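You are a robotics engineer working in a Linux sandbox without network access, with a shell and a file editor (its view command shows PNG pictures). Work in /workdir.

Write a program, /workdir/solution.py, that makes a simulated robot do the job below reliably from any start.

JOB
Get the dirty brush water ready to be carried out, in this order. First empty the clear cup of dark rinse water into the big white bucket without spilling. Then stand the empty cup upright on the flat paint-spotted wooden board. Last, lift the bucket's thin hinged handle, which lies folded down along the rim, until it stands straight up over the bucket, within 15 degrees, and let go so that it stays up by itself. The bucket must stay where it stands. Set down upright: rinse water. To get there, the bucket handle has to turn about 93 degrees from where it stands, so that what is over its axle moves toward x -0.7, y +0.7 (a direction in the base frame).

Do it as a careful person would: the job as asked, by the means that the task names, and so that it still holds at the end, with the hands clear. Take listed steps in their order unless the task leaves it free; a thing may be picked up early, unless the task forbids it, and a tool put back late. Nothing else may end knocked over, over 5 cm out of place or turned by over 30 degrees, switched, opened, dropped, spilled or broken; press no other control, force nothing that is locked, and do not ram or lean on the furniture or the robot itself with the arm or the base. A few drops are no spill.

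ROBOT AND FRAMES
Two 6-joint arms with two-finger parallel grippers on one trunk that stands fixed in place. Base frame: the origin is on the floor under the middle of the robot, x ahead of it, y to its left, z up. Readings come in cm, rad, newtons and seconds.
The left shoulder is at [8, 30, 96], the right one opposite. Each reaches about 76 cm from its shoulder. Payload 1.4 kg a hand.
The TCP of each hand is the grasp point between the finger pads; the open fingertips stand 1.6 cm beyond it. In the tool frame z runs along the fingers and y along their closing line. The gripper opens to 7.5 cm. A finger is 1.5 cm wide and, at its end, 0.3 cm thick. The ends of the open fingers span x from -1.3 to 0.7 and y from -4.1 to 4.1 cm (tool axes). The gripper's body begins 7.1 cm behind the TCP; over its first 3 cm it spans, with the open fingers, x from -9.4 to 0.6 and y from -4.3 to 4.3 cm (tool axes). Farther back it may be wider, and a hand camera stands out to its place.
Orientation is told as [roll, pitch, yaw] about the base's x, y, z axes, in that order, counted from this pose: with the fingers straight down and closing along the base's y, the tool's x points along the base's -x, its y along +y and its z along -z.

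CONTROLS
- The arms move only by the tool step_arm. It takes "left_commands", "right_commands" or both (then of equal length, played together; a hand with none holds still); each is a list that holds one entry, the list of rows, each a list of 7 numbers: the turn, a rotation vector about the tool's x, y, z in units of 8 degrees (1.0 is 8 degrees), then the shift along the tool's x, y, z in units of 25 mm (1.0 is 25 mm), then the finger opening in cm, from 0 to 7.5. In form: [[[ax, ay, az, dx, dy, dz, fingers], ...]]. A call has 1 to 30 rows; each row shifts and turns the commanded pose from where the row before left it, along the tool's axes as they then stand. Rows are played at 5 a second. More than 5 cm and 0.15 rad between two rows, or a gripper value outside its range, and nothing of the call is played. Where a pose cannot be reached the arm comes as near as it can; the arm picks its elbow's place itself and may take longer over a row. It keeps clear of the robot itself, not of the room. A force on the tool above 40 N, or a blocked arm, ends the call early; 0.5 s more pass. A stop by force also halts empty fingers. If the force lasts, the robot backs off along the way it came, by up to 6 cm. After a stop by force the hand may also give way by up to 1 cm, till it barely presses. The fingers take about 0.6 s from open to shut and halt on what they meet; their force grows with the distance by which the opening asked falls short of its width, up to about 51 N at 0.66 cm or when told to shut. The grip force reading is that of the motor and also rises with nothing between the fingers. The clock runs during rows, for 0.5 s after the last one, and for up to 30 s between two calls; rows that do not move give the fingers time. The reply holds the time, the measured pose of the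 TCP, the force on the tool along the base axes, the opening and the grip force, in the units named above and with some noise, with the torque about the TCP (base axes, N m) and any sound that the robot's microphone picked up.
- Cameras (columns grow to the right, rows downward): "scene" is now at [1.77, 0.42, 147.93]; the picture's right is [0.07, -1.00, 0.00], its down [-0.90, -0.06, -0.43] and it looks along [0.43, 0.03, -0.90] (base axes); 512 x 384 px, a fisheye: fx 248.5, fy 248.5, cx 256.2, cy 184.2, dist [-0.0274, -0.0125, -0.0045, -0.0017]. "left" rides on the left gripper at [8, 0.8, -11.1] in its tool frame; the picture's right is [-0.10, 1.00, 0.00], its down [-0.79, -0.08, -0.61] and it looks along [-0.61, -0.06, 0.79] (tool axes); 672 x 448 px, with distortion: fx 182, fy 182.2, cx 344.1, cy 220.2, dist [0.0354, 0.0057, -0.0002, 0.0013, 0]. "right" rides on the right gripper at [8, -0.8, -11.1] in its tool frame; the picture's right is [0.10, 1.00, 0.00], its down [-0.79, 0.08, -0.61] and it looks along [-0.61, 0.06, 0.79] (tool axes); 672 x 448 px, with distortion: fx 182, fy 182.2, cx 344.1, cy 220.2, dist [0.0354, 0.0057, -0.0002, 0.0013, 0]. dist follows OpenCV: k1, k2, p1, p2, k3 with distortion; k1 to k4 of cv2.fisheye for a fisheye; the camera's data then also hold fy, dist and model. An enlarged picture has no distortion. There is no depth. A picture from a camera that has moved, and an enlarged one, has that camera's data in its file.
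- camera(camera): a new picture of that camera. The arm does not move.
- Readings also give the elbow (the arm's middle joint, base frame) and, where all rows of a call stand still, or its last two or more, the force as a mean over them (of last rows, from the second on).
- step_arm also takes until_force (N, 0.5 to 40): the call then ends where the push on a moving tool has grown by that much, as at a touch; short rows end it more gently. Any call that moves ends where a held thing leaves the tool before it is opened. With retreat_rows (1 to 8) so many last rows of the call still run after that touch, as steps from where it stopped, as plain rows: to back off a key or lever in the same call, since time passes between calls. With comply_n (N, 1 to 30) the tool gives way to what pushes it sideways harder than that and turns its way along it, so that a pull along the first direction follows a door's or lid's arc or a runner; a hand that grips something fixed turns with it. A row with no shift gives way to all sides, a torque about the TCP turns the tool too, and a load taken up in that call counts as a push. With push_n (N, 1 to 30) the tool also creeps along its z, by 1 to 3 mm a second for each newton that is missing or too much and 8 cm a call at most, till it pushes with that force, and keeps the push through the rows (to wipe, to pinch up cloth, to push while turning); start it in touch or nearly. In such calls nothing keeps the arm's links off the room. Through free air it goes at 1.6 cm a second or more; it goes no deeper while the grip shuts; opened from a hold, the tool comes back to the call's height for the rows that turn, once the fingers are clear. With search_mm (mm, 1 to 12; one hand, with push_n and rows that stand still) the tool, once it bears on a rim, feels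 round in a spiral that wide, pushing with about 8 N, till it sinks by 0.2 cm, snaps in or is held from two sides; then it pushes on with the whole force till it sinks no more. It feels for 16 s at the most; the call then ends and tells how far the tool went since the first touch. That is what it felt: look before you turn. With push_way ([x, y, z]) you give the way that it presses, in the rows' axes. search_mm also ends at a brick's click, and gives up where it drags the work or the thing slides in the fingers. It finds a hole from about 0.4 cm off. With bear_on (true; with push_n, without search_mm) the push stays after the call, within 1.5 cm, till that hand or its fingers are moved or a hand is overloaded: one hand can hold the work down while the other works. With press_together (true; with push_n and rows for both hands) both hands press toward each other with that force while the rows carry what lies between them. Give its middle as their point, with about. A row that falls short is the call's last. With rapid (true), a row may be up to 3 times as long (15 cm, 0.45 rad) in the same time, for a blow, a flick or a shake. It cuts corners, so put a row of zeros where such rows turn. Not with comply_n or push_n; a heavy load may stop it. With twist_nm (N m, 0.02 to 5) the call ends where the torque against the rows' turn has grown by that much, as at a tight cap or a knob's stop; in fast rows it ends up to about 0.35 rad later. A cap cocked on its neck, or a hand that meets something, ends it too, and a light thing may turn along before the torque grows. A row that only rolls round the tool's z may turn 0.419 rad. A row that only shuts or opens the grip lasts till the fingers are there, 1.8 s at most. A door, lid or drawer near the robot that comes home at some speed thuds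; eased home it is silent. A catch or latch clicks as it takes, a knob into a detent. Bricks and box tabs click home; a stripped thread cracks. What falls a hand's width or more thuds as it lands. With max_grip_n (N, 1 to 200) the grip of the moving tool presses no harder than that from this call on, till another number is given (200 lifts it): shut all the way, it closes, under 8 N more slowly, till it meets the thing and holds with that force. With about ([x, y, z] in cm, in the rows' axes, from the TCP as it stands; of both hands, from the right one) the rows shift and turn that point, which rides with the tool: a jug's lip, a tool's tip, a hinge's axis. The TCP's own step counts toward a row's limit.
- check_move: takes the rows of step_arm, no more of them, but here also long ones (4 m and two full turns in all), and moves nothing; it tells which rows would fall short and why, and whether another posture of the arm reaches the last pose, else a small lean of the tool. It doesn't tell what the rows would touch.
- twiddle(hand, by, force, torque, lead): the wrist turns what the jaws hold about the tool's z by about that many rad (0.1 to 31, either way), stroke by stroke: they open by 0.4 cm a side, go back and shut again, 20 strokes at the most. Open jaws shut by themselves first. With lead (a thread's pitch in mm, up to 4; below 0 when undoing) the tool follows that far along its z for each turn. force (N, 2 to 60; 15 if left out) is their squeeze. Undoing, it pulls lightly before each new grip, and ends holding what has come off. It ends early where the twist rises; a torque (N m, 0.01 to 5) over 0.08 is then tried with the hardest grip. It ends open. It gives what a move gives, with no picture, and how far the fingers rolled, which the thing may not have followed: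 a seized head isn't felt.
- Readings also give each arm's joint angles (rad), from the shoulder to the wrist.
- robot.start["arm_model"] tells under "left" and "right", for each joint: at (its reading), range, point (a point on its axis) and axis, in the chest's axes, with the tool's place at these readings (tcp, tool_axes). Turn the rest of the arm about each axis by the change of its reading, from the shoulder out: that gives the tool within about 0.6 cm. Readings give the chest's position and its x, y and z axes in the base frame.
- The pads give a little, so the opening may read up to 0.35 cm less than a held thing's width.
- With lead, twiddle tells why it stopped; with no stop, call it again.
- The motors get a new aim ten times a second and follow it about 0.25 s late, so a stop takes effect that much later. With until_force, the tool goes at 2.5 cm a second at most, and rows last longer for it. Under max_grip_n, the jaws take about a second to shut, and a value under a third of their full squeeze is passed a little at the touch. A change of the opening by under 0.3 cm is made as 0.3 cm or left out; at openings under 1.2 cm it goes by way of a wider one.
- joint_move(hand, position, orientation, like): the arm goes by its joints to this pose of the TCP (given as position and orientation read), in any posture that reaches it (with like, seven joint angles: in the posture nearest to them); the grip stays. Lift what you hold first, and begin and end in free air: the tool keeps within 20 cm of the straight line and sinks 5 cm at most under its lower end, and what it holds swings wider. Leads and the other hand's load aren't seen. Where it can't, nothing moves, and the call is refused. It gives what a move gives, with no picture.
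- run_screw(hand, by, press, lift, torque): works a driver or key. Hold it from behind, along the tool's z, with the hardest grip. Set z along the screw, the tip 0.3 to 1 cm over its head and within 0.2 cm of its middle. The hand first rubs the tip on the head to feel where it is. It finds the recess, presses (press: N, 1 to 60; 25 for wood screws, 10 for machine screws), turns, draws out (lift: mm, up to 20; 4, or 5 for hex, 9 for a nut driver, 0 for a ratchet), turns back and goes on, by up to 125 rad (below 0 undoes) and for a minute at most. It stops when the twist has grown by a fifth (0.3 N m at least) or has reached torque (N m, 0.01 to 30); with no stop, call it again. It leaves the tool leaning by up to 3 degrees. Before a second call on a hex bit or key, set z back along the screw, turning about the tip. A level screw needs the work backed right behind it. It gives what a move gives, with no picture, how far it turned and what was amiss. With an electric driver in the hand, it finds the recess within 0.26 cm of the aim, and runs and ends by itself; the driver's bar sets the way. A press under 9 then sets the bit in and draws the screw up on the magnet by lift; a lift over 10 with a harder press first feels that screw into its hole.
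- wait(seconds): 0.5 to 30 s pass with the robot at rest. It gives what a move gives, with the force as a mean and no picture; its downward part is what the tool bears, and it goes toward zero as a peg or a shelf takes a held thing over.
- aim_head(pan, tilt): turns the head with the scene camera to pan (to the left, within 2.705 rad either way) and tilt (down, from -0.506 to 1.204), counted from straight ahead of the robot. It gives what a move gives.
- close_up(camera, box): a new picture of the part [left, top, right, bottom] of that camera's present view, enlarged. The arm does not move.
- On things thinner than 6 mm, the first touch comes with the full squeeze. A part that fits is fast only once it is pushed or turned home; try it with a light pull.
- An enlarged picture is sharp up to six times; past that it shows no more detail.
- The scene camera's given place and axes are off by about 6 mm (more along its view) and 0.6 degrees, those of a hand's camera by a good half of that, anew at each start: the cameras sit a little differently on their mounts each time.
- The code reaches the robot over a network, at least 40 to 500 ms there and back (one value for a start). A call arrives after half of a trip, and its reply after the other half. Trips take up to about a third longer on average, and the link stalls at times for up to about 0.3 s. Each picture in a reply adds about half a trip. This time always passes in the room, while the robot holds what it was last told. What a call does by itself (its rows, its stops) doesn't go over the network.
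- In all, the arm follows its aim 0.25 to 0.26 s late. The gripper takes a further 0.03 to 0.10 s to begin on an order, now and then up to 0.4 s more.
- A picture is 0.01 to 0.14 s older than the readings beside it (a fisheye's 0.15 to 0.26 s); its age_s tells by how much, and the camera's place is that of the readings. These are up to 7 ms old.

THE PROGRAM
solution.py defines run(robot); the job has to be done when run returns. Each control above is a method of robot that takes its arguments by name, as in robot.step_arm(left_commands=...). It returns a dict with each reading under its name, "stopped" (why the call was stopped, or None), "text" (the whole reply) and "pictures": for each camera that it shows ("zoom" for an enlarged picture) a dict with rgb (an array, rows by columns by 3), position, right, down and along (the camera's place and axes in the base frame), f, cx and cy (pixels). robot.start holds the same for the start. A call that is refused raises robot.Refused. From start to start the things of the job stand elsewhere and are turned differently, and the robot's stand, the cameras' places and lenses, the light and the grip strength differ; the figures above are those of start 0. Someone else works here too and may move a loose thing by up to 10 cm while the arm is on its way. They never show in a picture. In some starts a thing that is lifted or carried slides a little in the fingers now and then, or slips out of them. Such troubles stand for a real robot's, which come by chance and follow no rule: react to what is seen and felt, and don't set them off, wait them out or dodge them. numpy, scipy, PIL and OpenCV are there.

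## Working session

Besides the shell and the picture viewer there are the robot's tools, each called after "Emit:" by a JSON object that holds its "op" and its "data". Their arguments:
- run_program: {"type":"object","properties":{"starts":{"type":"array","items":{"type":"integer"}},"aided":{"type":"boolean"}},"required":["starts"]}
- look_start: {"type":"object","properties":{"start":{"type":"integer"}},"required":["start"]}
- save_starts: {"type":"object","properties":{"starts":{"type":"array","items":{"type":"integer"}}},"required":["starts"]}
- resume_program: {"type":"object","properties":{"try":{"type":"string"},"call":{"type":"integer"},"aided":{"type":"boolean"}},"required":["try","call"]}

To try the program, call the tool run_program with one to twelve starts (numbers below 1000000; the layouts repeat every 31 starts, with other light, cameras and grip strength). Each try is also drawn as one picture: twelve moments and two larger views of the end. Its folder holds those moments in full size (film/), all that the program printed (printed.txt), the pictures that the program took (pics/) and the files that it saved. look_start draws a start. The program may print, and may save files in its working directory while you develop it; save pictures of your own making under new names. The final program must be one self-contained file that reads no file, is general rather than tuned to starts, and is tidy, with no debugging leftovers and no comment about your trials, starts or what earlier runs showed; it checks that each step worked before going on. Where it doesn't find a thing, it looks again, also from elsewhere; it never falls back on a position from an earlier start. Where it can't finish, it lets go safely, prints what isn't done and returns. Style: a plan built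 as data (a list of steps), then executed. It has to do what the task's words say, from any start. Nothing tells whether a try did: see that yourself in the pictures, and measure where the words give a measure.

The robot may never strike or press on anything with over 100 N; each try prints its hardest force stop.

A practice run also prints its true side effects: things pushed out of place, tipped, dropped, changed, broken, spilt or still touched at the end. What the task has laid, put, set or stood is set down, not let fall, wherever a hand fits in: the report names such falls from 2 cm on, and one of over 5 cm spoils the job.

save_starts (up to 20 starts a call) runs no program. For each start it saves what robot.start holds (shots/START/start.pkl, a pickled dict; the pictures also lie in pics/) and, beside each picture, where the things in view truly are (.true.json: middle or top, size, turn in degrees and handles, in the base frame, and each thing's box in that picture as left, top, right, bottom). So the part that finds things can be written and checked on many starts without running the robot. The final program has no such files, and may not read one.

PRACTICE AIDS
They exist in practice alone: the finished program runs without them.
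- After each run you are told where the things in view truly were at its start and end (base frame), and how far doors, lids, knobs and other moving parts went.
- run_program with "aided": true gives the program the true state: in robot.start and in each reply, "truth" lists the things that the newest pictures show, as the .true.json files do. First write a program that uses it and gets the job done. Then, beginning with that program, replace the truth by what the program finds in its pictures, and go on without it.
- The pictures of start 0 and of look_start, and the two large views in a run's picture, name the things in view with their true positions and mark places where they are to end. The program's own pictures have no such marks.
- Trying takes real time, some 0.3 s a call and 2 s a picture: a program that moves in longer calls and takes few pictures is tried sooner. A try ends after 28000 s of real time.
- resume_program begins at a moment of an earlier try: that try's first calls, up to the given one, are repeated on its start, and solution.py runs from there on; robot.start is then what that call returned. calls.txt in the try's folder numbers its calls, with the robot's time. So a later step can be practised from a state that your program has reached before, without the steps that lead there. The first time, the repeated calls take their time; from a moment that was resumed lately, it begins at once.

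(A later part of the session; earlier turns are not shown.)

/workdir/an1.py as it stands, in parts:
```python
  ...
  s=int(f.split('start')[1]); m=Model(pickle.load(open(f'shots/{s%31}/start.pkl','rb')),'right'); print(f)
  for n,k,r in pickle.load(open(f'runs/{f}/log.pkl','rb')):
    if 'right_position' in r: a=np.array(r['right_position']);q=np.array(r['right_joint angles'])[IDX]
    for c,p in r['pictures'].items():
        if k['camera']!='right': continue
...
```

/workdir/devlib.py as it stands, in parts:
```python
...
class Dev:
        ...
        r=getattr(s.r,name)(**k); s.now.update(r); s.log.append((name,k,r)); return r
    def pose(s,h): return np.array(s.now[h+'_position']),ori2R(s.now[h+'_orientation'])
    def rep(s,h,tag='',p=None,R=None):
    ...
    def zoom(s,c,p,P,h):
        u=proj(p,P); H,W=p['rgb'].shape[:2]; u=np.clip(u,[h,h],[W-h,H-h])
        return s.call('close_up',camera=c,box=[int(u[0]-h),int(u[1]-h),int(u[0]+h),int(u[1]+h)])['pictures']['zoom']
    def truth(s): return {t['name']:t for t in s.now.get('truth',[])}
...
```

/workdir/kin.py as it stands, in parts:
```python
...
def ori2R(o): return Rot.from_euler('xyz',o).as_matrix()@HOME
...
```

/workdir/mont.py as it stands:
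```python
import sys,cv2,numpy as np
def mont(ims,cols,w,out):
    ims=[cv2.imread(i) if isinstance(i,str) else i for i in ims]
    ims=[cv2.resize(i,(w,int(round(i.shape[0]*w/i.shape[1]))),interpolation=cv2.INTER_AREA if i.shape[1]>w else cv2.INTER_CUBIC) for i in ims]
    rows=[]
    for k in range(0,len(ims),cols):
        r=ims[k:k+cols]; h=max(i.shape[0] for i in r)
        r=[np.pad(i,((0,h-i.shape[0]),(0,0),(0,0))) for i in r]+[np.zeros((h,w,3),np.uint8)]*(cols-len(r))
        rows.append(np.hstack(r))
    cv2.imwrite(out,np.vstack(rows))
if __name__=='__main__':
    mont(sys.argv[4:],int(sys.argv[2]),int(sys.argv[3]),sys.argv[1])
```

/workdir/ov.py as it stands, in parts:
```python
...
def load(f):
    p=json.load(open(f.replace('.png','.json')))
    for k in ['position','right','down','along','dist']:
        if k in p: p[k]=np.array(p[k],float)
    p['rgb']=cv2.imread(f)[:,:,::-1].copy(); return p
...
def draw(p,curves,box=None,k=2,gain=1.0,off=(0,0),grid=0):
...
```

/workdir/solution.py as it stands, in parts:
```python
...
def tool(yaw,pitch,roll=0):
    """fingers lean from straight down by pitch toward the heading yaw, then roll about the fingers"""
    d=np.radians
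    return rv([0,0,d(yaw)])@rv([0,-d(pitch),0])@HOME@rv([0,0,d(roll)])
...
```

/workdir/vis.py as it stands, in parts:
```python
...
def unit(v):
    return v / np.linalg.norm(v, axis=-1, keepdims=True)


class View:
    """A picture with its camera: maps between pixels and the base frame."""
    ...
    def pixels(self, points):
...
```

View /workdir/v/a.png

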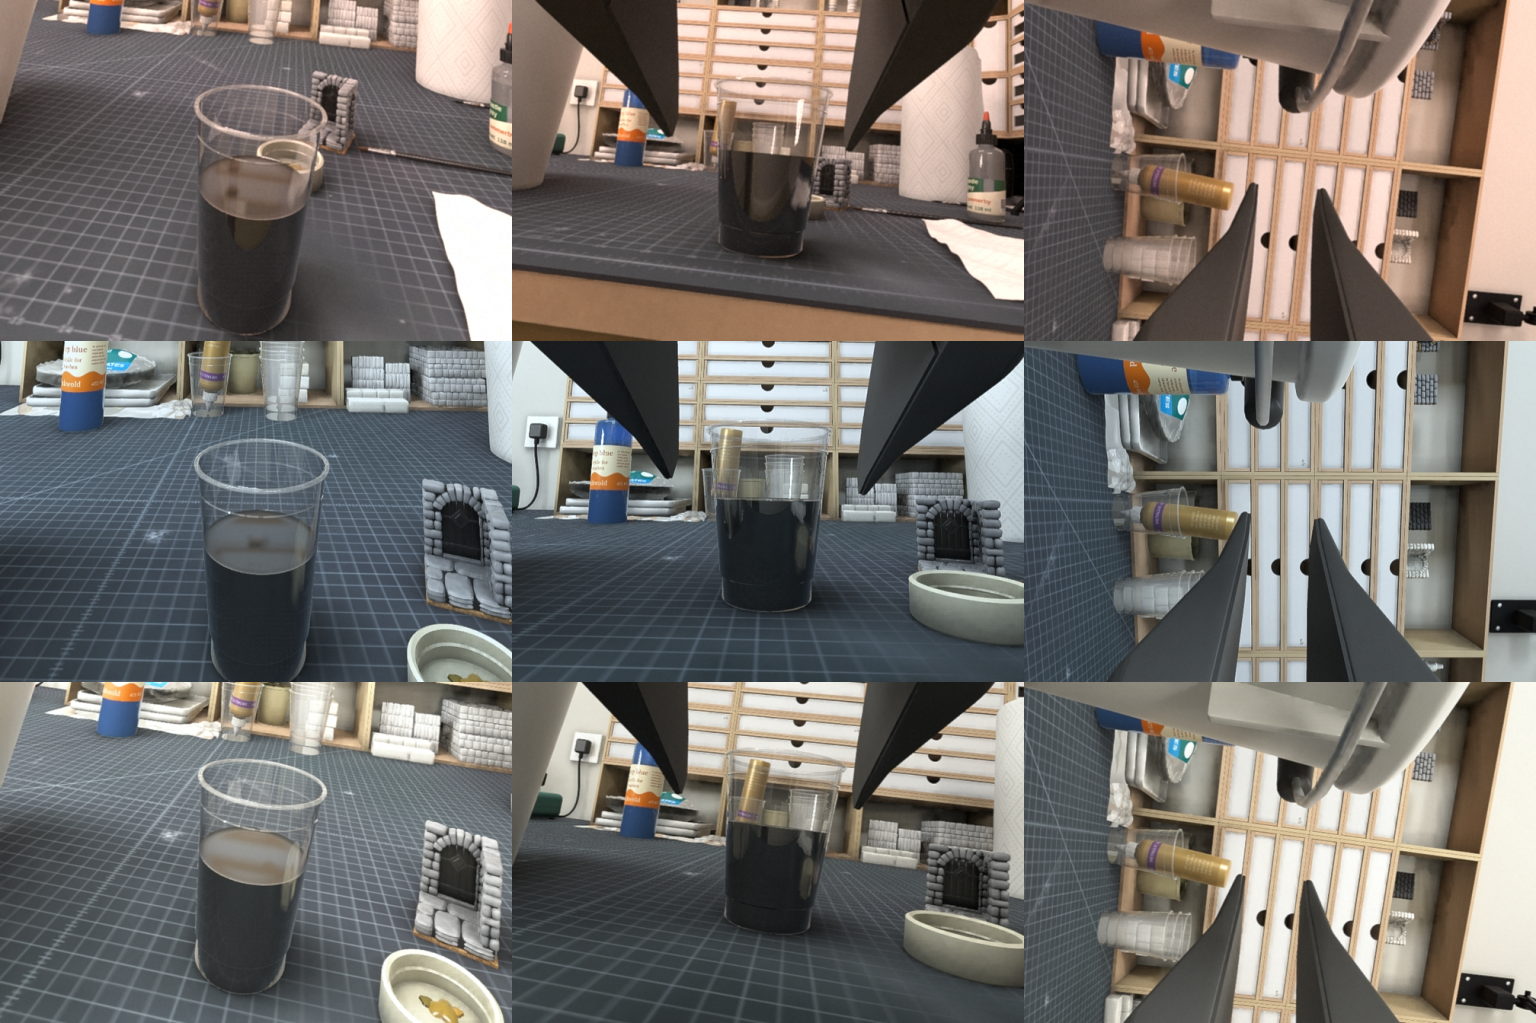

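```bash
cd /workdir; cat > an2.py <<'EOF'
from vis import *
from ov import *
ims=[]
for side in ['right','left']:
    acc=[]
    sg=-1 if side=='right' else 1
    C=np.array([8,0.8*sg,-11.1])
    # virtual camera in the tool frame looking at the fingertips
    al=unit(np.array([0,0.8*sg,0])-C); rt=np.array([0,1.,0]); dn=np.cross(al,rt); f=700
    U,V=np.meshgrid(np.arange(760)-380,np.arange(400)-110)
    D=U[...,None]/f*rt+V[...,None]/f*dn+al
    cs=[]
    for s in range(40):
        d=pickle.load(open(f'shots/{s}/start.pkl','rb')); v=View(d['pictures'][side]); a=np.array(d[side+'_position']);A=ori2R(d[side+'_orientation'])
        cs.append((v.place-a)@A)
        u=v.pixels(v.place+D@A.T).astype(np.float32)
        acc.append(cv2.remap(np.log(v.grey+10),u[...,0],u[...,1],cv2.INTER_CUBIC))
    print(np.mean(cs,0),np.std(cs,0))
    im=np.exp(np.median(acc,0)); im=np.repeat(np.clip((im-10)*1.6,0,255).astype(np.uint8)[...,None],3,2)
    p=dict(rgb=im,position=np.mean(cs,0),right=rt,down=dn,along=al,f=f,cx=380,cy=110)
    L=lambda a,b,n=12:np.linspace(a,b,n)
    cur=[]
    for y in [1,-1]:
        cur+=[L([.7,3.75*y,1.6],[-.8,3.75*y,1.6],5),L([-.8,3.75*y,1.6],[-5,3.75*y,-3.4]),L([.7,4.05*y,1.6],[.7,5.2*y,-4])]
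    ims.append(draw(p,cur,None,1))
mont(ims,2,760,'v/a.png')
EOF
python3 an2.py
```

```text
[  8.02  -0.78 -11.1 ] [0.06 0.06 0.04]
[  8.03   0.79 -11.05] [0.04 0.04 0.02]
```

View /workdir/v/a.png

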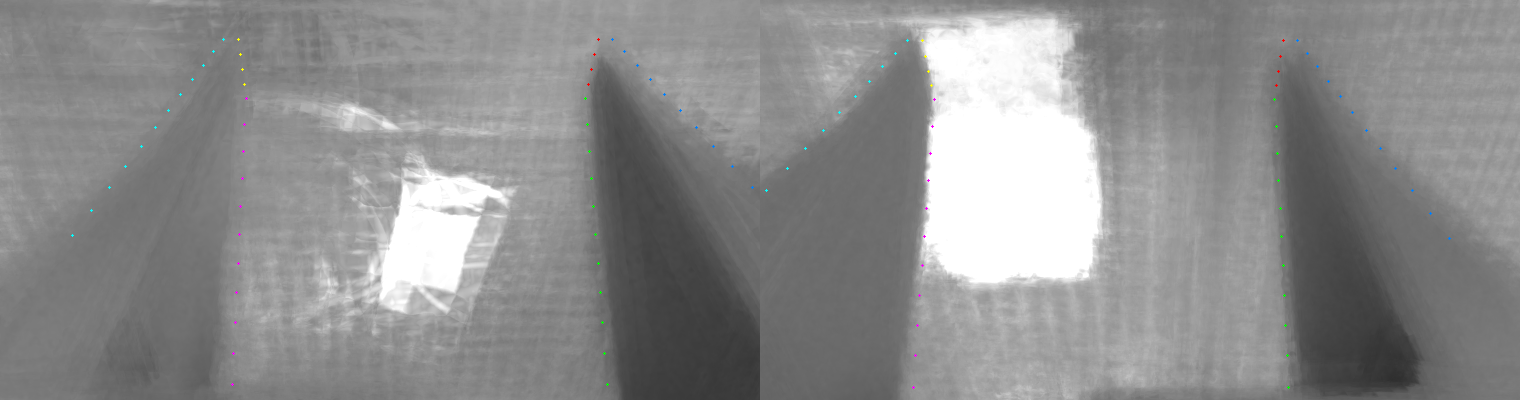

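```bash
cd /workdir; cat >> vis.py <<'EOF'


def sample(image, pixels):
    """The image's values at these pixels; zero outside of it."""
    flat = pixels.reshape(-1, pixels.shape[-2], 2).astype(np.float32)
    values = cv2.remap(image, flat, None, cv2.INTER_LINEAR)
    return values.reshape(pixels.shape[:-1] + image.shape[2:])


def lattice(*sides):
    return np.stack(np.meshgrid(*sides, indexing="ij"), -1).reshape(-1, len(sides))


def edge_field(view, blur):
    """Each pixel's edge direction as a doubled angle, scaled from 0 to 1 by the edge's strength."""
    image = cv2.GaussianBlur(np.log(view.rgb.astype(np.float32) + 25), (0, 0), blur)
    slope = (cv2.Scharr(image, -1, 1, 0) + 1j * cv2.Scharr(image, -1, 0, 1)) * blur / 32
    doubled = (slope ** 2).mean(-1)
    strength = np.sqrt(np.abs(doubled)) + 1e-6
    doubled /= strength * (strength + 0.04)
    return np.dstack([doubled.real, doubled.imag]).astype(np.float32)


def match_outline(view, curves, reach, axes=np.eye(3)):
    """Shift the curves, by up to reach along the axes, onto the picture's edges: gives shift and fit."""
    points = np.vstack([(c[1:] + c[:-1]) / 2 for c in curves])
    way = np.vstack([np.diff(view.pixels(c), axis=0) for c in curves])
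    doubled = 2 * np.arctan2(way[:, 0], -way[:, 1])
    wanted = np.column_stack([np.cos(doubled), np.sin(doubled)])
    reach = np.array(reach, float)
    seen = view.pixels(points)
    normal = unit(way[:, ::-1] * [1, -1])
    scale = np.array([np.percentile(np.abs(np.sum((view.pixels(points + 0.1 * a) - seen) * normal, 1)), 80) * 10
                      for a in axes.T])

    def fits(field, shifts):
        return np.concatenate([np.sum(sample(field, view.pixels(points + part[:, None])) * wanted, -1).mean(1)
                               for part in np.array_split(shifts @ axes.T, 1 + len(shifts) // 4000)])

    sharp = edge_field(view, 1.0)
    counts = np.ceil(reach * scale / 4).astype(int)
    shifts = lattice(*[np.linspace(-r, r, 2 * n + 1) for r, n in zip(reach, counts)])
    rough = fits(cv2.GaussianBlur(sharp, (0, 0), 1.5), shifts)
    shifts, step = shifts[np.argsort(rough)[-40:]], reach / np.maximum(counts, 1)
    for keep in (20, 8, 3, 1):
        step = step / 2
        shifts = (shifts[:, None] + lattice(*[(-1, 0, 1)] * 3) * step).reshape(-1, 3)
        shifts = np.unique(shifts.round(5), axis=0)
        fit = fits(sharp, shifts)
        shifts = shifts[np.argsort(fit)[-keep:]]
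    return axes @ shifts[0], fit.max()
EOF
cat > an3.py <<'EOF'
from vis import *
from ov import *
import time
from scipy.optimize import minimize
def fingers(g,m):
    L=np.linspace; h=g/2; cur=[]
    for y in [1,-1]:
        cur+=[L([.4,h*y,m[0]],[-.6,h*y,m[0]],5),L([m[1],h*y,1.0],[m[2],h*y,-2.5],16),L([.7,(h+m[3])*y,1.2],[.7,(h+m[4])*y,-2],16)]
    return cur
D=[]
for f in ['005_start0','006_start1','006_start5','006_start8','006_start13']:
  Z=[]
  for n,k,r in pickle.load(open(f'runs/{f}/log.pkl','rb')):
    if 'right_position' in r: a=np.array(r['right_position']);A=ori2R(r['right_orientation']);g=r['right_opening']
    if n=='close_up' and k['camera']=='right':
        v=View(r['pictures']['zoom']); v.place=(v.place-a)@A; v.axes=A.T@v.axes; Z.append((v,g,edge_field(v,1.0)))
  D+=Z[-2:]
m=np.array([1.6,-1.3,-4.25,.3,.85])
def sc(v,F,cur,s):
    P=np.vstack([(c[1:]+c[:-1])/2 for c in cur]); way=np.vstack([np.diff(v.pixels(c+s),axis=0) for c in cur]); d=2*np.arctan2(way[:,0],-way[:,1])
    return np.sum(sample(F,v.pixels(P+s))*np.c_[np.cos(d),np.sin(d)],-1).mean()
for it in range(4):
    t=time.time();S=[match_outline(v,fingers(g,m),[1,1,1] if g>5 else [1,1,.5],v.axes) for v,g,F in D]; print(time.time()-t)
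    mean=np.mean([s for s,_ in S][::2],0)*0
    m=minimize(lambda m:-sum(sc(v,F,fingers(g,m),s-mean) for (v,g,F),(s,_) in zip(D,S)),m,method='Powell').x; print(m)
for s in S: print(s[0],round(s[1],2))
ims=[]
for (v,g,F),(s,_) in list(zip(D,S))[2:8]:
    ims.append(draw(dict(rgb=v.rgb),[v.pixels(c+s) for c in fingers(g,m)]+[v.pixels(np.array([[.7,y*g/2,1.6] for y in (1,-1)])+s)],(100,200,560,448),1,1.5))
mont(ims,3,460,'v/a.png')
EOF
python3 an3.py
```

```text
0.37726640701293945
[ 1.93 -1.43 -3.7   0.25  0.89]
0.34995293617248535
[ 1.93 -1.4  -3.7   0.24  0.9 ]
0.379352331161499
[ 1.92 -1.4  -3.7   0.23  0.91]
0.34918808937072754
[ 1.8  -1.4  -3.64  0.22  0.9 ]
[-0.04  0.01 -0.22] 0.7
[-0.05  0.05 -0.25] 0.69
[-0.4   0.24  0.04] 0.73
[-0.22  0.19 -0.22] 0.66
[ 0.36 -0.21 -0.71] 0.71
[ 0.5  -0.05 -0.84] 0.61
[-0.78 -0.37 -0.1 ] 0.7
[-0.69 -0.24 -0.12] 0.67
[-0.16  0.09  0.03] 0.72
[ 0.04 -0.    0.11] 0.66
```

View /workdir/v/a.png

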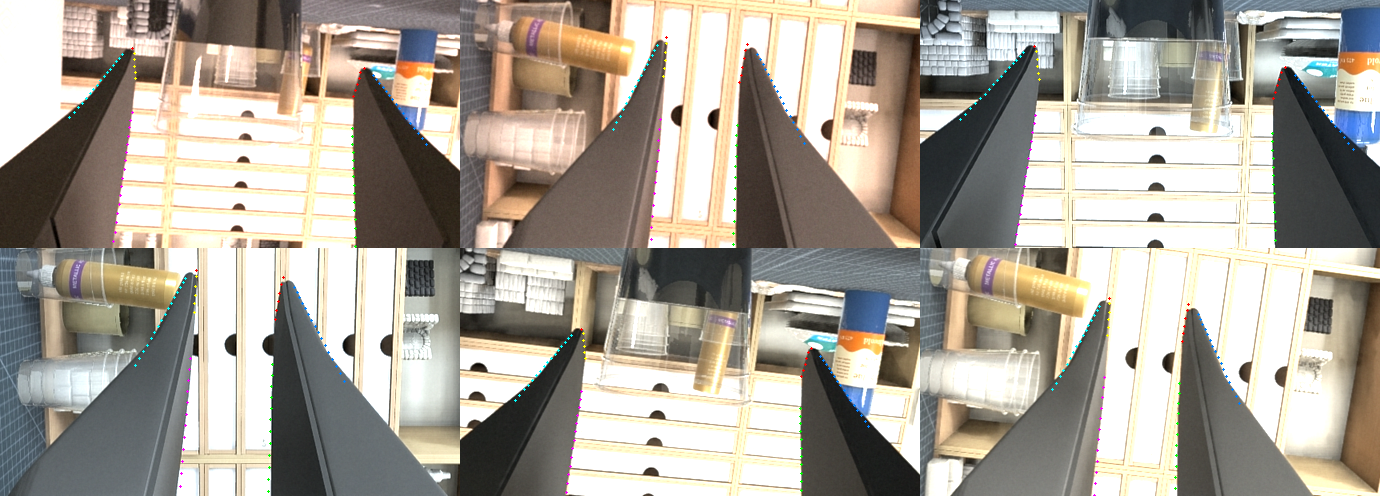

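```bash
cd /workdir; python3 - <<'EOF'
import re
s=open('an3.py').read()
s=s[:s.index("m=np.array([1.6")].replace("cur+=[L([.4,h*y,m[0]],[-.6,h*y,m[0]],5),L([m[1],h*y,1.0],[m[2],h*y,-2.5],16),L([.7,(h+m[3])*y,1.2],[.7,(h+m[4])*y,-2],16)]",
"cur+=[L([.65,(h+.07)*y,1.55],[.65,(h+.19)*y,1.55],4),L([.4,(h+m[5])*y,1.6],[-.6,(h+m[0])*y,1.6],7),L([-1.3,(h+m[1])*y,1.0],[-3.85,(h+m[2])*y,-2],13),L([.7,(h+m[3])*y,1.2],[.7,(h+m[4])*y,-1.5],15)]")
s+='''
m=np.array([0.03,0.05,0.2,.3,.85,0.02])
def sc(v,F,cur,s):
    P=np.vstack([(c[1:]+c[:-1])/2 for c in cur]); way=np.vstack([np.diff(v.pixels(c+s),axis=0) for c in cur]); d=2*np.arctan2(way[:,0],-way[:,1])
    return np.sum(sample(F,v.pixels(P+s))*np.c_[np.cos(d),np.sin(d)],-1).mean()
S=np.array([match_outline(v,fingers(g,m),[1,1,1],v.axes)[0] for v,g,F in D[::2]])
x=np.r_[m,S.ravel()]
for blur in (3,1.5,0.3):
    FF=[cv2.GaussianBlur(F,(0,0),blur) for _,_,F in D]
    x=minimize(lambda x:-sum(sc(v,FF[i],fingers(g,x[:6]),x[6:].reshape(-1,3)[i//2]) for i,(v,g,F) in enumerate(D)),x,method='L-BFGS-B',options=dict(eps=4e-3)).x
    print(x[:6])
m=x[:6]; print(x[6:].reshape(-1,3))
for v,g,F in D:
    s=match_outline(v,fingers(g,m),[1,1,1],v.axes); print(s[0]@v.axes,round(s[1],2))
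'''
open('an3.py','w').write(s)
EOF
python3 an3.py
python3 -c "
from ov import *
import glob
z=sorted(glob.glob(f'runs/006_start5/pics/*zoom.png'))
a=draw(load(z[3]),[],(230,70,440,360),3,1.6,grid=20)
b=draw(load(z[4]),[],(230,0,480,290),3,1.2,grid=20)
mont([a,b],2,680,'v/a.png')"
```

```text
[0.08 0.07 0.2  0.23 0.76 0.04]
[0.05 0.06 0.19 0.25 0.76 0.03]
[0.05 0.04 0.19 0.27 0.78 0.01]
[[-0.15  0.06  0.08]
 [-0.55  0.24  0.41]
 [ 0.25 -0.2  -0.38]
 [-0.9  -0.31  0.23]
 [-0.29  0.07  0.54]]
[0.02 0.06 0.15] 0.73
[0.06 0.06 0.19] 0.73
[0.2  0.22 0.62] 0.77
[0.2  0.21 1.03] 0.71
[-0.18  0.   -0.46] 0.75
[ 0.02  0.02 -0.16] 0.67
[-0.45  0.52  0.73] 0.75
[-0.32  0.52  0.97] 0.71
[ 0.09 -0.03  0.5 ] 0.78
[-0.01 -0.19  0.66] 0.73
```

View /workdir/v/a.png

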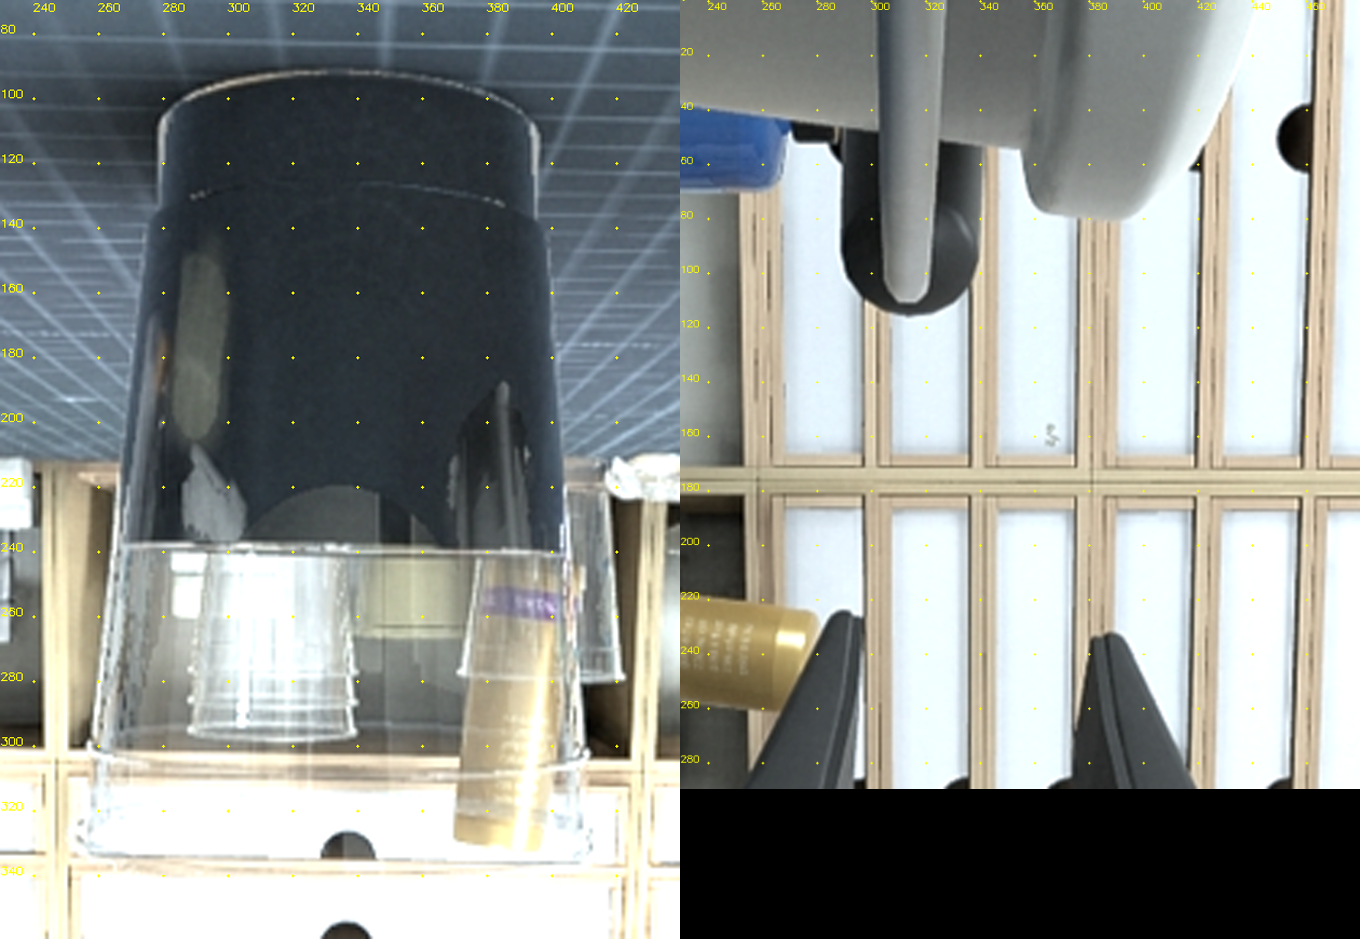

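```bash
cd /workdir; mkdir -p src; cat > src/10_head.py <<'EOF'
"""Empty the rinse cup into the bucket, stand it on the board and raise the bucket's handle.

Lengths are in cm and places in the base frame. The head camera finds the things; the hand
cameras, calibrated on the room's straight edges and on the fingers, guide the last centimetres.
"""
import cv2
import numpy as np
from scipy.spatial.transform import Rotation

TABLE = 76.0
CUP_HEIGHT, CUP_FOOT, CUP_RIM = 10.0, 2.7, 3.62
BUCKET_TOP, BUCKET_FOOT, BUCKET_NECK, BUCKET_RIM = 102.5, 10.25, 13.25, 13.85
BOARD_SIZE, BOARD_TOP = (11.0, 14.0), 76.6
AXLE_HEIGHT, AXLE_HEADING, WIRE_RADIUS, FOLDED = 100.5, 45.0, 14.5, -3.0

X, Y, Z = np.eye(3)
FINGERS_DOWN = np.diag([-1.0, 1.0, -1.0])


class Failed(Exception):
    """A step of the job could not be done."""


# ---------------------------------------------------------------- geometry

def turn(vector):
    return Rotation.from_rotvec(vector).as_matrix()


def turn_about(axis, degrees):
    return turn(axis * np.radians(degrees))


def turn_of(matrix):
    return Rotation.from_matrix(matrix).as_rotvec()


def size(v):
    return np.linalg.norm(v, axis=-1)


def unit(v):
    return v / size(v)[..., None]


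def toward(degrees):
    a = np.radians(degrees)
    return np.stack([np.cos(a), np.sin(a), 0 * a], -1)


def heading_of(v):
    return np.degrees(np.arctan2(v[1], v[0]))


def at_height(point, z):
    return np.array([point[0], point[1], z])


def hand_axes(heading, lean, roll=0.0):
    """Tool axes with the fingers leaning from straight down toward the heading, then rolled."""
    return turn_about(Z, heading) @ turn_about(Y, -lean) @ FINGERS_DOWN @ turn_about(Z, roll)


def arc(middle, radius, first=0.0, last=360.0, count=48):
    return middle + radius * toward(np.linspace(first, last, count + 1))


def lattice(*sides):
    return np.stack(np.meshgrid(*sides, indexing="ij"), -1).reshape(-1, len(sides))


EOF
cat > src/20_pictures.py <<'EOF'
# ---------------------------------------------------------------- pictures

class View:
    """A picture with its camera: maps between pixels and places."""

    def __init__(self, picture):
        self.rgb = np.ascontiguousarray(picture["rgb"], np.uint8)
        self.place = np.array(picture["position"], float)
        self.axes = np.column_stack([picture["right"], picture["down"], picture["along"]]).astype(float)
        self.focal = np.array([picture["f"], picture.get("fy", picture["f"])], float)
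        self.centre = np.array([picture["cx"], picture["cy"]], float)
        self.fisheye = picture.get("model") == "fisheye"
        self.dist = np.array(picture["dist"], float) if "dist" in picture else None

    def pixels(self, points):
        local = (np.asarray(points, float) - self.place) @ self.axes
        k = self.dist
        if self.fisheye:
            r = size(local[..., :2])[..., None] + 1e-9
            t = np.arctan2(r, local[..., 2:])
            flat = local[..., :2] / r * t * np.polyval([*k[::-1], 1], t * t)
        else:
            flat = local[..., :2] / np.maximum(local[..., 2:], 1e-3)
            if k is not None:
                r2 = np.sum(flat ** 2, -1, keepdims=True)
                skew = np.array([k[3], k[2]])
                flat = flat * (np.polyval([k[4], k[1], k[0], 1], r2) + 2 * (flat @ skew)[..., None]) + r2 * skew
        return flat * self.focal + self.centre

    def rays(self, pixels):
        flat = (np.asarray(pixels, float).reshape(-1, 2) - self.centre) / self.focal
        if self.fisheye:
            flat = cv2.fisheye.undistortPoints(flat[:, None], np.eye(3), self.dist)[:, 0]
        elif self.dist is not None:
            flat = cv2.undistortPointsIter(flat[:, None], np.eye(3), self.dist, None, None,
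                                           (cv2.TERM_CRITERIA_COUNT, 30, 0))[:, 0]
        return unit(np.column_stack([flat, np.ones(len(flat))]) @ self.axes.T)

    def box(self, point, radius):
        """The part of the picture that holds a ball of this radius."""
        sight = unit(point - self.place)
        across = unit(np.cross(sight, self.axes[:, 1]))
        ring = toward(np.arange(0, 360, 30)) @ np.array([across, np.cross(sight, across), sight])
        seen, limit = self.pixels(point + radius * ring), np.array(self.rgb.shape[1::-1])
        low = np.clip(seen.min(0), 0, limit - 40)
        return [int(v) for v in (*low, *np.clip(seen.max(0), low + 40, limit))]


def sample(image, pixels):
    """The image's values at these pixels; zero outside of it."""
    flat = np.clip(pixels.reshape(-1, pixels.shape[-2], 2), -9, 9999).astype(np.float32)
    return cv2.remap(image, flat, None, cv2.INTER_LINEAR).reshape(pixels.shape[:-1] + image.shape[2:])


def smoothed(view, blur):
    return cv2.GaussianBlur(np.log(view.rgb.astype(np.float32) + 25), (0, 0), blur)


def edge_field(view):
    """Each pixel's edge direction as a doubled angle, scaled from 0 to 1 by the edge's strength."""
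    image = smoothed(view, 1.0)
    doubled = (((cv2.Scharr(image, -1, 1, 0) + 1j * cv2.Scharr(image, -1, 0, 1)) / 32) ** 2).mean(-1)
    strength = np.sqrt(np.abs(doubled)) + 1e-6
    doubled /= strength * (strength + 0.04)
    return np.dstack([doubled.real, doubled.imag]).astype(np.float32)


def line_field(view, blur, sign=1):
    """Like edge_field, for thin light lines (dark ones with sign -1)."""
    image = smoothed(view, blur).mean(-1) * -sign * blur ** 2 / 4
    xx, xy, yy = (cv2.Sobel(image, -1, 2 - n, n) for n in range(3))
    doubled = xx - yy + 2j * xy
    strength = np.clip(np.minimum(np.abs(doubled), xx + yy), 0, None)
    doubled *= strength / (strength + 0.04) / (np.abs(doubled) + 1e-6)
    return np.dstack([doubled.real, doubled.imag]).astype(np.float32)


def marks(view, curves):
    """The middles of the curves' pieces, and the direction across each in the picture."""
    way = np.vstack([np.diff(view.pixels(c), axis=0) for c in curves])
    return np.vstack([(c[1:] + c[:-1]) / 2 for c in curves]), np.arctan2(way[:, 0], -way[:, 1])


def agreement(view, field, points, across):
    wanted = np.column_stack([np.cos(2 * across), np.sin(2 * across)])
    return np.sum(sample(field, view.pixels(points)) * wanted, -1).mean(-1)


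def match(view, field, curves, reach, axes=np.eye(3)):
    """Shift the curves, by up to reach along the axes, onto the field. Gives the shift and its fit."""
    points, across = marks(view, curves)
    normal, reach = np.column_stack([np.cos(across), np.sin(across)]), np.array(reach, float)
    moved = view.pixels(points + 0.1 * axes.T[:, None]) - view.pixels(points)
    pixels_per_cm = 10 * np.percentile(np.abs(np.sum(moved * normal, -1)), 80, axis=1)

    def fits(image, shifts):
        parts = np.array_split(shifts @ axes.T, 1 + len(shifts) // 4000)
        return np.concatenate([agreement(view, image, points + part[:, None], across) for part in parts])

    counts = np.ceil(reach * pixels_per_cm / 3).astype(int)
    shifts = lattice(*[np.linspace(-r, r, 2 * n + 1) for r, n in zip(reach, counts)])
    shifts = shifts[np.argsort(fits(cv2.GaussianBlur(field, (0, 0), 1.2), shifts))[-60:]]
    step = reach / np.maximum(counts, 1)
    for keep in (20, 8, 3, 1):
        step = step / 2
        shifts = np.unique((shifts[:, None] + lattice(*[(-1, 0, 1)] * 3) * step).reshape(-1, 3).round(5), axis=0)
        fit = fits(field, shifts)
        shifts = shifts[np.argsort(fit)[-keep:]]
    return axes @ shifts[0], fit.max()


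def square_up(view, room, span):
    """The turn that lines the picture's straight edges up with the room's axes, and its firmness."""
    grey = (255 * (cv2.cvtColor(view.rgb, cv2.COLOR_RGB2GRAY) / 255) ** 0.6).astype(np.uint8)
    ends = cv2.createLineSegmentDetector().detect(grey)[0]
    ends = np.zeros((0, 2, 2)) if ends is None else ends.reshape(-1, 2, 2)
    length = size(ends[:, 0] - ends[:, 1])
    ends, length = ends[length > 12], length[length > 12]
    if len(ends) < 20:
        return np.zeros(3), np.zeros((3, 3))
    a, b = view.rays(ends[:, 0]), view.rays(ends[:, 1])
    normal, middle, weight = unit(np.cross(a, b)), unit(a + b), np.minimum(length, 80)

    def slants(turns):
        ways = np.swapaxes(turn(turns), -1, -2) @ room
        return (normal @ ways) / np.sqrt(np.maximum(1 - (middle @ ways) ** 2, 0.02))

    tries = np.radians(lattice(*[np.arange(-s, s + 0.1, 2.0) for s in span]))
    best = tries[np.argmax(np.exp(-(np.abs(slants(tries)).min(-1) / 0.035) ** 2) @ weight)]
    for width in (0.04, 0.03, 0.02, 0.015, 0.012, 0.012, 0.012):
        slant = slants(best + np.vstack([np.zeros(3), 1e-4 * np.eye(3)]))
        slant = slant[:, np.arange(len(weight)), np.abs(slant[0]).argmin(-1)]
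        slope = (slant[1:] - slant[0]) / 1e-4
        pull = slope * weight * np.exp(-(slant[0] / (width + 0.2 / length)) ** 2)
        best = best - np.linalg.solve(pull @ slope.T + np.eye(3), pull @ slant[0])
    return best, pull @ slope.T


EOF
cat > src/30_things.py <<'EOF'
# ---------------------------------------------------------------- the things in a picture

def finger_outline(opening):
    """The fingers' edges in tool axes, as the hand's camera sees them."""
    edges = [([0.65, 0.07, 1.55], [0.65, 0.19, 1.55], 4), ([0.4, 0.01, 1.6], [-0.6, 0.05, 1.6], 7),
             ([-1.3, 0.04, 1.0], [-3.85, 0.19, -2.0], 13), ([0.7, 0.27, 1.2], [0.7, 0.78, -1.5], 15)]
    return [(np.linspace(*edge) + opening / 2 * Y) * [1, side, 1] for edge in edges for side in (1, -1)]


def flank(view, foot, low, high, side, count):
    """One side of the outline of a cone between two (radius, height) pairs; side 1 is the viewer's right."""
    radius, height = np.linspace(low, high, count + 1).T
    eye = view.place - foot
    taper = (high[0] - low[0]) / (high[1] - low[1])
    spread = np.degrees(np.arccos(np.clip((radius + taper * (eye[2] - height)) / size(eye[:2]), -1, 1)))
    return foot + height[:, None] * Z + radius[:, None] * toward(heading_of(eye) + side * spread)


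def near_arc(view, middle, radius, half, count):
    facing = heading_of(view.place - middle)
    return arc(middle, radius, facing - half, facing + half, count)


def see_bucket(view, foot, reach):
    """The bucket's foot near the given one, and the fit."""
    field, height = edge_field(view), BUCKET_TOP - TABLE
    for r in (reach, 2.0):
        curves = [arc(foot + (height - 0.5) * Z, BUCKET_RIM), near_arc(view, foot + 0.3 * Z, BUCKET_FOOT, 65, 16)]
        curves += [flank(view, foot, (BUCKET_FOOT, 1), (BUCKET_NECK, height - 1), side, 8) for side in (1, -1)]
        shift, fit = match(view, field, curves, (r, r, 0))
        foot = foot + shift
    return foot, fit


def see_cup(view, foot, reach, axes=np.eye(3)):
    """The standing cup's foot near the given one, found from above by its light rings, and the fit."""
    field = line_field(view, np.clip(0.09 * view.focal[0] / size(foot - view.place), 1.0, 2.0))
    for r in (reach, np.minimum(reach, 0.6)):
        curves = [arc(foot + (CUP_HEIGHT - 0.1) * Z, CUP_RIM), near_arc(view, foot + 8.8 * Z, 3.5, 60, 8),
                  near_arc(view, foot + 0.05 * Z, CUP_FOOT, 80, 10)]
        shift, fit = match(view, field, curves, r, axes)
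        foot = foot + shift
    return foot, fit


def see_cup_side(view, foot):
    """The cup's foot near the given one, found from the side by its outline, and the fit."""
    curves = [flank(view, foot, (2.86, 1.6), (3.48, 8.6), side, 24) for side in (1, -1)]
    curves.append(near_arc(view, foot, CUP_FOOT, 70, 16))
    ahead = unit(at_height(foot - view.place, 0))
    shift, fit = match(view, edge_field(view), curves, (1.0, 1.5, 0.7), np.column_stack([ahead, np.cross(Z, ahead), Z]))
    return foot + shift, fit


def see_bucket_side(view, foot, reach):
    """The bucket's foot as a hand camera beside its rim sees it, and the fit."""
    height = BUCKET_TOP - TABLE
    for r in (reach, 0.4):
        eye = view.place - foot
        edge = heading_of(eye) + np.degrees(np.arccos(BUCKET_RIM / size(eye[:2])))
        curves = [flank(view, foot, (BUCKET_NECK - 0.86, height - 8.3), (BUCKET_NECK, height - 1.3), 1, 30),
                  flank(view, foot, (BUCKET_RIM, height - 0.9), (BUCKET_RIM, height - 0.3), 1, 8),
                  arc(foot + height * Z, BUCKET_RIM - 0.3, edge - 32, edge - 8, 24)]
        shift, fit = match(view, edge_field(view), curves, (r, 0, r), np.column_stack([toward(edge), toward(edge + 90), Z]))
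        foot = foot + shift
    return foot, fit


EOF
cat > src/40_arm.py <<'EOF'
# ---------------------------------------------------------------- the robot

class Link:
    """Calls the robot and keeps its newest readings."""

    def __init__(self, robot):
        self.robot, self.readings = robot, dict(robot.start)

    def __call__(self, control, **arguments):
        reply = getattr(self.robot, control)(**arguments)
        self.readings.update(reply)
        return reply

    def view(self, camera, box=None):
        if box is None:
            return View(self("camera", camera=camera)["pictures"][camera])
        return View(self("close_up", camera=camera, box=box)["pictures"]["zoom"])


class Head:
    """The scene camera, aimed at the table and levelled on the room's straight edges."""

    def __init__(self, link):
        self.link, self.correction, self.room = link, np.eye(3), np.eye(3)
        self.aim(0.0, 0.85)
        error = square_up(self.whole, self.room, (2, 2, 44))[0]
        if abs(error[2]) > np.radians(2.5):
            self.room = turn(-error[2] * Z)
        self.correction = self.room @ turn(error)

    def aim(self, pan, tilt):
        self.link("aim_head", pan=pan, tilt=tilt)
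        self.link("wait", seconds=0.5)
        self.whole = self.link.view("scene")

    def look(self, point, radius):
        view = self.link.view("scene", self.whole.box(point, radius))
        view.axes = self.correction @ view.axes
        return view


class Arm:
    """One arm, moved by its true pose: the readings corrected by the joints' offsets."""

    JOINTS = [0, 1, 3, 4, 5, 6]

    def __init__(self, link, side, room):
        self.link, self.side, self.room = link, side, room
        model, chest = link.readings["arm_model"][side], np.array(link.readings["chest position"])
        axes = np.array(link.readings["chest axes"])
        self.zero, self.range = np.array(model["at"])[self.JOINTS], np.array(model["range"])[self.JOINTS]
        self.points = np.array(model["point"])[self.JOINTS] @ axes + chest
        self.hinges = unit(np.array(model["axis"])[self.JOINTS] @ axes)
        self.tool = np.array(model["tcp"]) @ axes + chest, turn(turn_of((np.array(model["tool_axes"]) @ axes).T))
        self.offsets, self.evidence = np.zeros(6), np.zeros(6)
        self.firmness = np.diag([3000.0, 3000, 3000, 10, 10, 10])
        self.mount, self.lens = np.zeros(3), None
        self.opening = 7.5

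    def read(self, name):
        return np.array(self.link.readings[f"{self.side}_{name}"], float)

    def joints(self):
        return self.read("joint angles")[self.JOINTS] + self.offsets

    def chain(self, joints):
        """The tool's place and axes, and each joint's point and axis."""
        axes, shift, points, hinges = np.eye(3), np.zeros(3), [], []
        for point, hinge, bend in zip(self.points, self.hinges, turn(self.hinges * (joints - self.zero)[:, None])):
            points.append(axes @ point + shift)
            hinges.append(axes @ hinge)
            shift, axes = shift + axes @ (point - bend @ point), axes @ bend
        return axes @ self.tool[0] + shift, axes @ self.tool[1], np.array(points), np.array(hinges)

    def solve(self, place, axes, joints):
        """The joint angles nearest to this pose, and whether they reach it."""
        for _ in range(40):
            now, now_axes, points, hinges = self.chain(joints)
            miss = np.r_[place - now, 20 * turn_of(axes @ now_axes.T)]
            if size(miss) < 0.01:
                break
            rate = np.hstack([np.cross(hinges, now - points), 20 * hinges])
            change = np.linalg.solve(rate @ rate.T + 0.5 * np.eye(6), rate @ miss)
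            joints = np.clip(joints + change / max(1, np.abs(change).max() / 0.3), *(self.range.T + self.offsets))
            joints[2] = max(joints[2], 0.3)
        return joints, size(miss) < 0.1

    def as_read(self):
        return self.read("position"), Rotation.from_euler("xyz", self.read("orientation")).as_matrix() @ FINGERS_DOWN

    def carried(self, pose, joints, to_joints):
        """Where a pose that rides on the tool gets to when the joints change."""
        (a, a_axes), (b, b_axes) = self.chain(joints)[:2], self.chain(to_joints)[:2]
        return b + b_axes @ a_axes.T @ (pose[0] - a), b_axes @ a_axes.T @ pose[1]

    def pose(self):
        return self.carried(self.as_read(), self.joints() - self.offsets, self.joints())

    def play(self, rows, **options):
        """Plays the rows; tells whether all of them ran."""
        for first in range(0, len(rows), 30):
            part = [[float(v) for v in row] for row in rows[first:first + 30]]
            if self.link("step_arm", **{f"{self.side}_commands": [part]}, **options)["stopped"]:
                return False
        return True

    def travel(self, poses, speed=15.0, spin=35.0, **options):
        """Goes through the poses in straight lines, at so many cm and degrees a second."""
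        rows, joints, (place, axes), last = [], self.joints(), self.pose(), self.as_read()
        for goal, goal_axes in poses:
            bend = turn_of(axes.T @ goal_axes)
            count = max(1, int(np.ceil(5 * max(size(goal - place) / speed, np.degrees(size(bend)) / spin))))
            for share in np.arange(1, count + 1) / count:
                step = place + share * (goal - place), axes @ turn(share * bend)
                joints = self.solve(*step, joints)[0]
                step = self.carried(step, joints, joints - self.offsets)
                rows.append([*np.degrees(turn_of(last[1].T @ step[1])) / 8, *(step[0] - last[0]) @ last[1] / 2.5,
                             self.opening])
                last = step
            place, axes = goal, goal_axes
        return self.play(rows, **options)

    def move(self, poses, speed=15.0, spin=35.0):
        if not self.travel(poses, speed, spin):
            raise Failed(f"the {self.side} arm was stopped: {self.link.readings['stopped']}")

    def settle(self, place, axes, within=0.15, speed=8.0):
        """Goes to the pose and takes up what the soft joints leave."""
        for _ in range(4):
            self.move([(place, axes)], speed)
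            if size(self.pose()[0] - place) < within:
                break

    def grip(self, opening, **options):
        self.opening = opening
        self.play([[0, 0, 0, 0, 0, 0, opening]] * 2, **options)

    def in_tool(self, box=None):
        """A new picture, with its camera given in tool axes."""
        view, (place, axes) = self.link.view(self.side, box), self.as_read()
        view.place, view.axes = (view.place - place) @ axes + self.mount, axes.T @ view.axes
        return view

    def in_room(self, view):
        place, axes = self.pose()
        view.place, view.axes = place + axes @ view.place, axes @ view.axes
        return view

    def level(self):
        """Learns the joints' offsets from the straight edges in the hand camera's picture."""
        view = self.in_room(self.in_tool())
        error, firmness = square_up(view, self.room, (2, 2, 2) if self.evidence.any() else (10, 10, 10))
        hinges = self.chain(self.joints())[3]
        self.firmness = self.firmness + hinges @ firmness @ hinges.T
        self.evidence = self.evidence + hinges @ firmness @ (error + self.offsets @ hinges)
        self.offsets = np.linalg.solve(self.firmness, self.evidence)

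    def look(self, point, radius, fingers=None):
        """A close-up round the point. With fingers, the camera's place is trimmed on them by up to that much."""
        self.lens = self.lens or self.in_tool()
        place, axes = self.pose()
        view = self.in_tool(self.lens.box((point - place) @ axes, radius))
        if fingers:
            sight = unit(np.array([0.7, 0, 1.6]) - view.place)
            ways = np.column_stack([Y, unit(np.cross(sight, Y)), sight])
            shift, fit = match(view, edge_field(view), finger_outline(self.read("opening")), fingers, ways)
            if fit > 0.4:
                self.mount, view.place = self.mount - shift, view.place - shift
        return self.in_room(view)


EOF
cat > src/dev.py <<'EOF'


# ---- development hooks
import pickle as _pk, copy as _cp, time as _tm
np.set_printoptions(precision=2, suppress=True, linewidth=220)
_S = dict(n=0, log=[], truth={}, seen=[], link=None)
_out = open('dbg.txt', 'w')
def dbg(*a):
    print(f"[{_S['n']} {_S['link'].readings['clock'] if _S['link'] else 0:.0f}s]", *[round(float(x), 2) if isinstance(x, (float, np.floating)) else x for x in a], file=_out, flush=True)
_call = Link.__call__
def _logged(self, control, **k):
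    _S['link'] = self
    r = _call(self, control, **k); _S['n'] += 1
    for t in r.get('truth', []) or []: _S['truth'][t['name']] = t
    if control == 'step_arm':
        h = 'left' if 'left_commands' in k else 'right'
        dbg('   ', h[0], len(k[h + '_commands'][0]), 'p', r[h + '_position'], 'F', r[h + '_ft_force'], 'g', r[h + '_opening'], r[h + '_finger_force'], 'q', np.array(r[h + '_joint angles'])[Arm.JOINTS], r['stopped'] or '')
    for line in r['text'].split('\n'):
        if any(w in line for w in ('sound', 'heard', 'microphone')): dbg('SOUND', line)
    return r
Link.__call__ = _logged
def _wrap(name):
    f = globals()[name]
    def g(view, *a, **k):
        r = f(view, *a, **k)
        _S['seen'].append((_S['n'], name, dict(view.__dict__), a, k, r, _cp.deepcopy(_S['truth'])))
        dbg(name, *(r if isinstance(r, tuple) else [r]))
        return r
    globals()[name] = g
for _n in [n for n in list(globals()) if n.startswith('see_')]: _wrap(_n)
_level = Arm.level
def _lv(self):
    _level(self); dbg('offsets', self.side, np.degrees(self.offsets))
Arm.level = _lv
_look = Arm.look
def _lk(self, *a, **k):
    m = self.mount; v = _look(self, *a, **k)
    if len(a) > 2 or 'fingers' in k: dbg('mount', self.mount, '' if m is not self.mount else 'UNCHANGED')
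    return v
Arm.look = _lk
def T(name):
    t = _S['truth'].get(name, {}); return {k: t[k] for k in ('centre', 'tilt', 'now', 'yaw') if k in t}
_run = run
def run(robot):
    try: _run(robot)
    finally: _pk.dump(_S['seen'], open('seen.pkl', 'wb'))
EOF
cat > src/exp.py <<'EOF'
def run(robot):
    link=Link(robot); head=Head(link); arm=Arm(link,'right',head.room)
    dbg('head',np.degrees(turn_of(head.correction)))
    p,R=arm.pose(); arm.move([(p+[-2,0,8],R),(np.array([27,-45,102.]),hand_axes(-25,60))])
    b,_=see_bucket(head.look(np.array([57,0,88.]),42),np.array([57,0,76.]),22)
    b,_=see_bucket(head.look(b+14*Z,22),b,3)
    c,_=see_cup(head.look(np.array([52,-30,84.]),28),np.array([52,-30,76.]),(22,25,0))
    c,_=see_cup(head.look(c+5*Z,12),c,(2,2,0)); dbg(T('rinse water cup'),T('bucket'))
    R=hand_axes(0,60)
    arm.move([(c+[-11,0,20],R)]); arm.level()
    v=arm.look(c+7*Z,10); c,_=see_cup(v,c,(3,3,3),v.axes)
    arm.settle(c+[-7,0,6],R); arm.level()
    v=arm.look(c+5*Z,9,(1.2,1.2,1.2)); c,_=see_cup_side(v,c)
    arm.settle(c+[-4.5,0,5],R)
    v=arm.look(c+5*Z,8,(.4,.4,.6)); c,_=see_cup_side(v,c)
    for s in (-1.5,-0.8,0,0.7):
        arm.settle(c+[s,0,5],R); 
        v=arm.look(c+5*Z,7); c1,_=see_cup_side(v,c); dbg('before',s,arm.pose()[0]-c1,T('rinse water cup'))
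        arm.grip(0,max_grip_n=6); dbg('light',arm.read('opening'))
        arm.grip(0,max_grip_n=20); dbg('firm',arm.read('opening'))
        v=arm.look(c+5*Z,7); dbg(T('rinse water cup'))
        arm.grip(7.5)
        v=arm.look(c+5*Z,7); c,_=see_cup_side(v,c); dbg(T('rinse water cup'))
EOF
cat src/[1-4]0_*.py src/exp.py src/dev.py > solution.py
```

```text
(no output)
```

Emit:
{"op": "run_program", "data": {"starts": [0], "aided": true}}

```text
start 0: the program ran to its end; ended at 41 s after 49 calls; force stops 0; side effects: none; picture: runs/007_start0/film.png
truly, at the start (base frame, cm): rinse water cup middle [54.4, -31.5, 81.0], turned -99.0 degrees; bucket middle [60.0, 2.0, 89.2], turned 45.0 degrees; drying board middle [56.0, 28.0, 76.3], turned 0.0 degrees; bucket handle middle [69.4, -7.4, 99.8], turned to 93.0 degrees (shut 93.0, open -93.0); used paper towel middle [52.5, -51.0, 76.4], its own corners [[61.8, -47.1, 76.9], [45.2, -44.5, 76.0], [43.3, -55.1, 76.4], [59.8, -57.6, 76.3]], 100% lying open; grey floor tile middle [73.0, 29.0, 76.4], turned -85.0 degrees; single doorway tile middle [73.0, 37.5, 78.9], turned -90.0 degrees; coiled steel cable middle [50.3, -82.0, 105.7]; palette lid middle [62.9, -35.3, 76.9], turned -90.0 degrees; fine paint brush middle [68.8, -51.0, 76.3], turned 86.0 degrees; overhead camera middle [64.6, -34.0, 102.7], turned to -35.0 degrees (shut -35.0, open 35.0); castle grey paint bottle cap middle [74.5, -59.5, 87.5], turned -150.0 degrees; bare floor tile middle [81.5, 29.0, 76.3], turned -93.0 degrees; castle grey paint bottle middle [74.5, -59.5, 81.2], turned -150.0 degrees; corner doorway tile middle [71.5, -39.2, 78.9], turned 160.0 degrees; primed floor tile middle [81.5, 37.0, 76.4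], turned -89.0 degrees
truly, at the end (base frame, cm): rinse water cup middle [54.5, -31.9, 81.0], turned -100.0 degrees; bucket middle [60.0, 2.0, 89.2], turned 45.0 degrees; drying board middle [56.0, 28.0, 76.3], turned 0.0 degrees; bucket handle middle [69.4, -7.4, 99.8], turned to 93.0 degrees (shut 93.0, open -93.0); palette lid middle [62.9, -35.3, 76.9], turned -90.0 degrees; corner doorway tile middle [71.5, -39.2, 78.9], turned 160.0 degrees; used paper towel middle [52.5, -51.0, 76.4], its own corners [[61.8, -47.1, 76.9], [45.2, -44.5, 76.0], [43.3, -55.1, 76.4], [59.8, -57.6, 76.3]], 100% lying open; overhead camera middle [64.6, -34.0, 102.7], turned to -35.0 degrees (shut -35.0, open 35.0); fine paint brush middle [68.8, -51.0, 76.3], turned 86.0 degrees; castle grey paint bottle middle [74.5, -59.5, 81.2], turned -150.0 degrees; castle grey paint bottle cap middle [74.5, -59.5, 87.5], turned -150.0 degrees; grey floor tile middle [73.0, 29.0, 76.4], turned -85.0 degrees; single doorway tile middle [73.0, 37.5, 78.9], turned -90.0 degrees; bare floor tile middle [81.5, 29.0, 76.3], turned -93.0 degrees; primed floor tile middle [81.5, 37.0, 76.4], turned -89.0 degrees
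truly, parts that move: bucket handle turns from 93 (shut) to -93 (open) degrees: 93 at the start, 93 to 93 on the way, 93 at the end; overhead camera turns from -35 (shut) to 35 (open) degrees: -35 at the start, -35 to -35 on the way, -35 at the end; overhead camera record key slides from 0 (shut) to 2 (open) mm: -0 at the start, -0 to -0 on the way, -0 at the end
```

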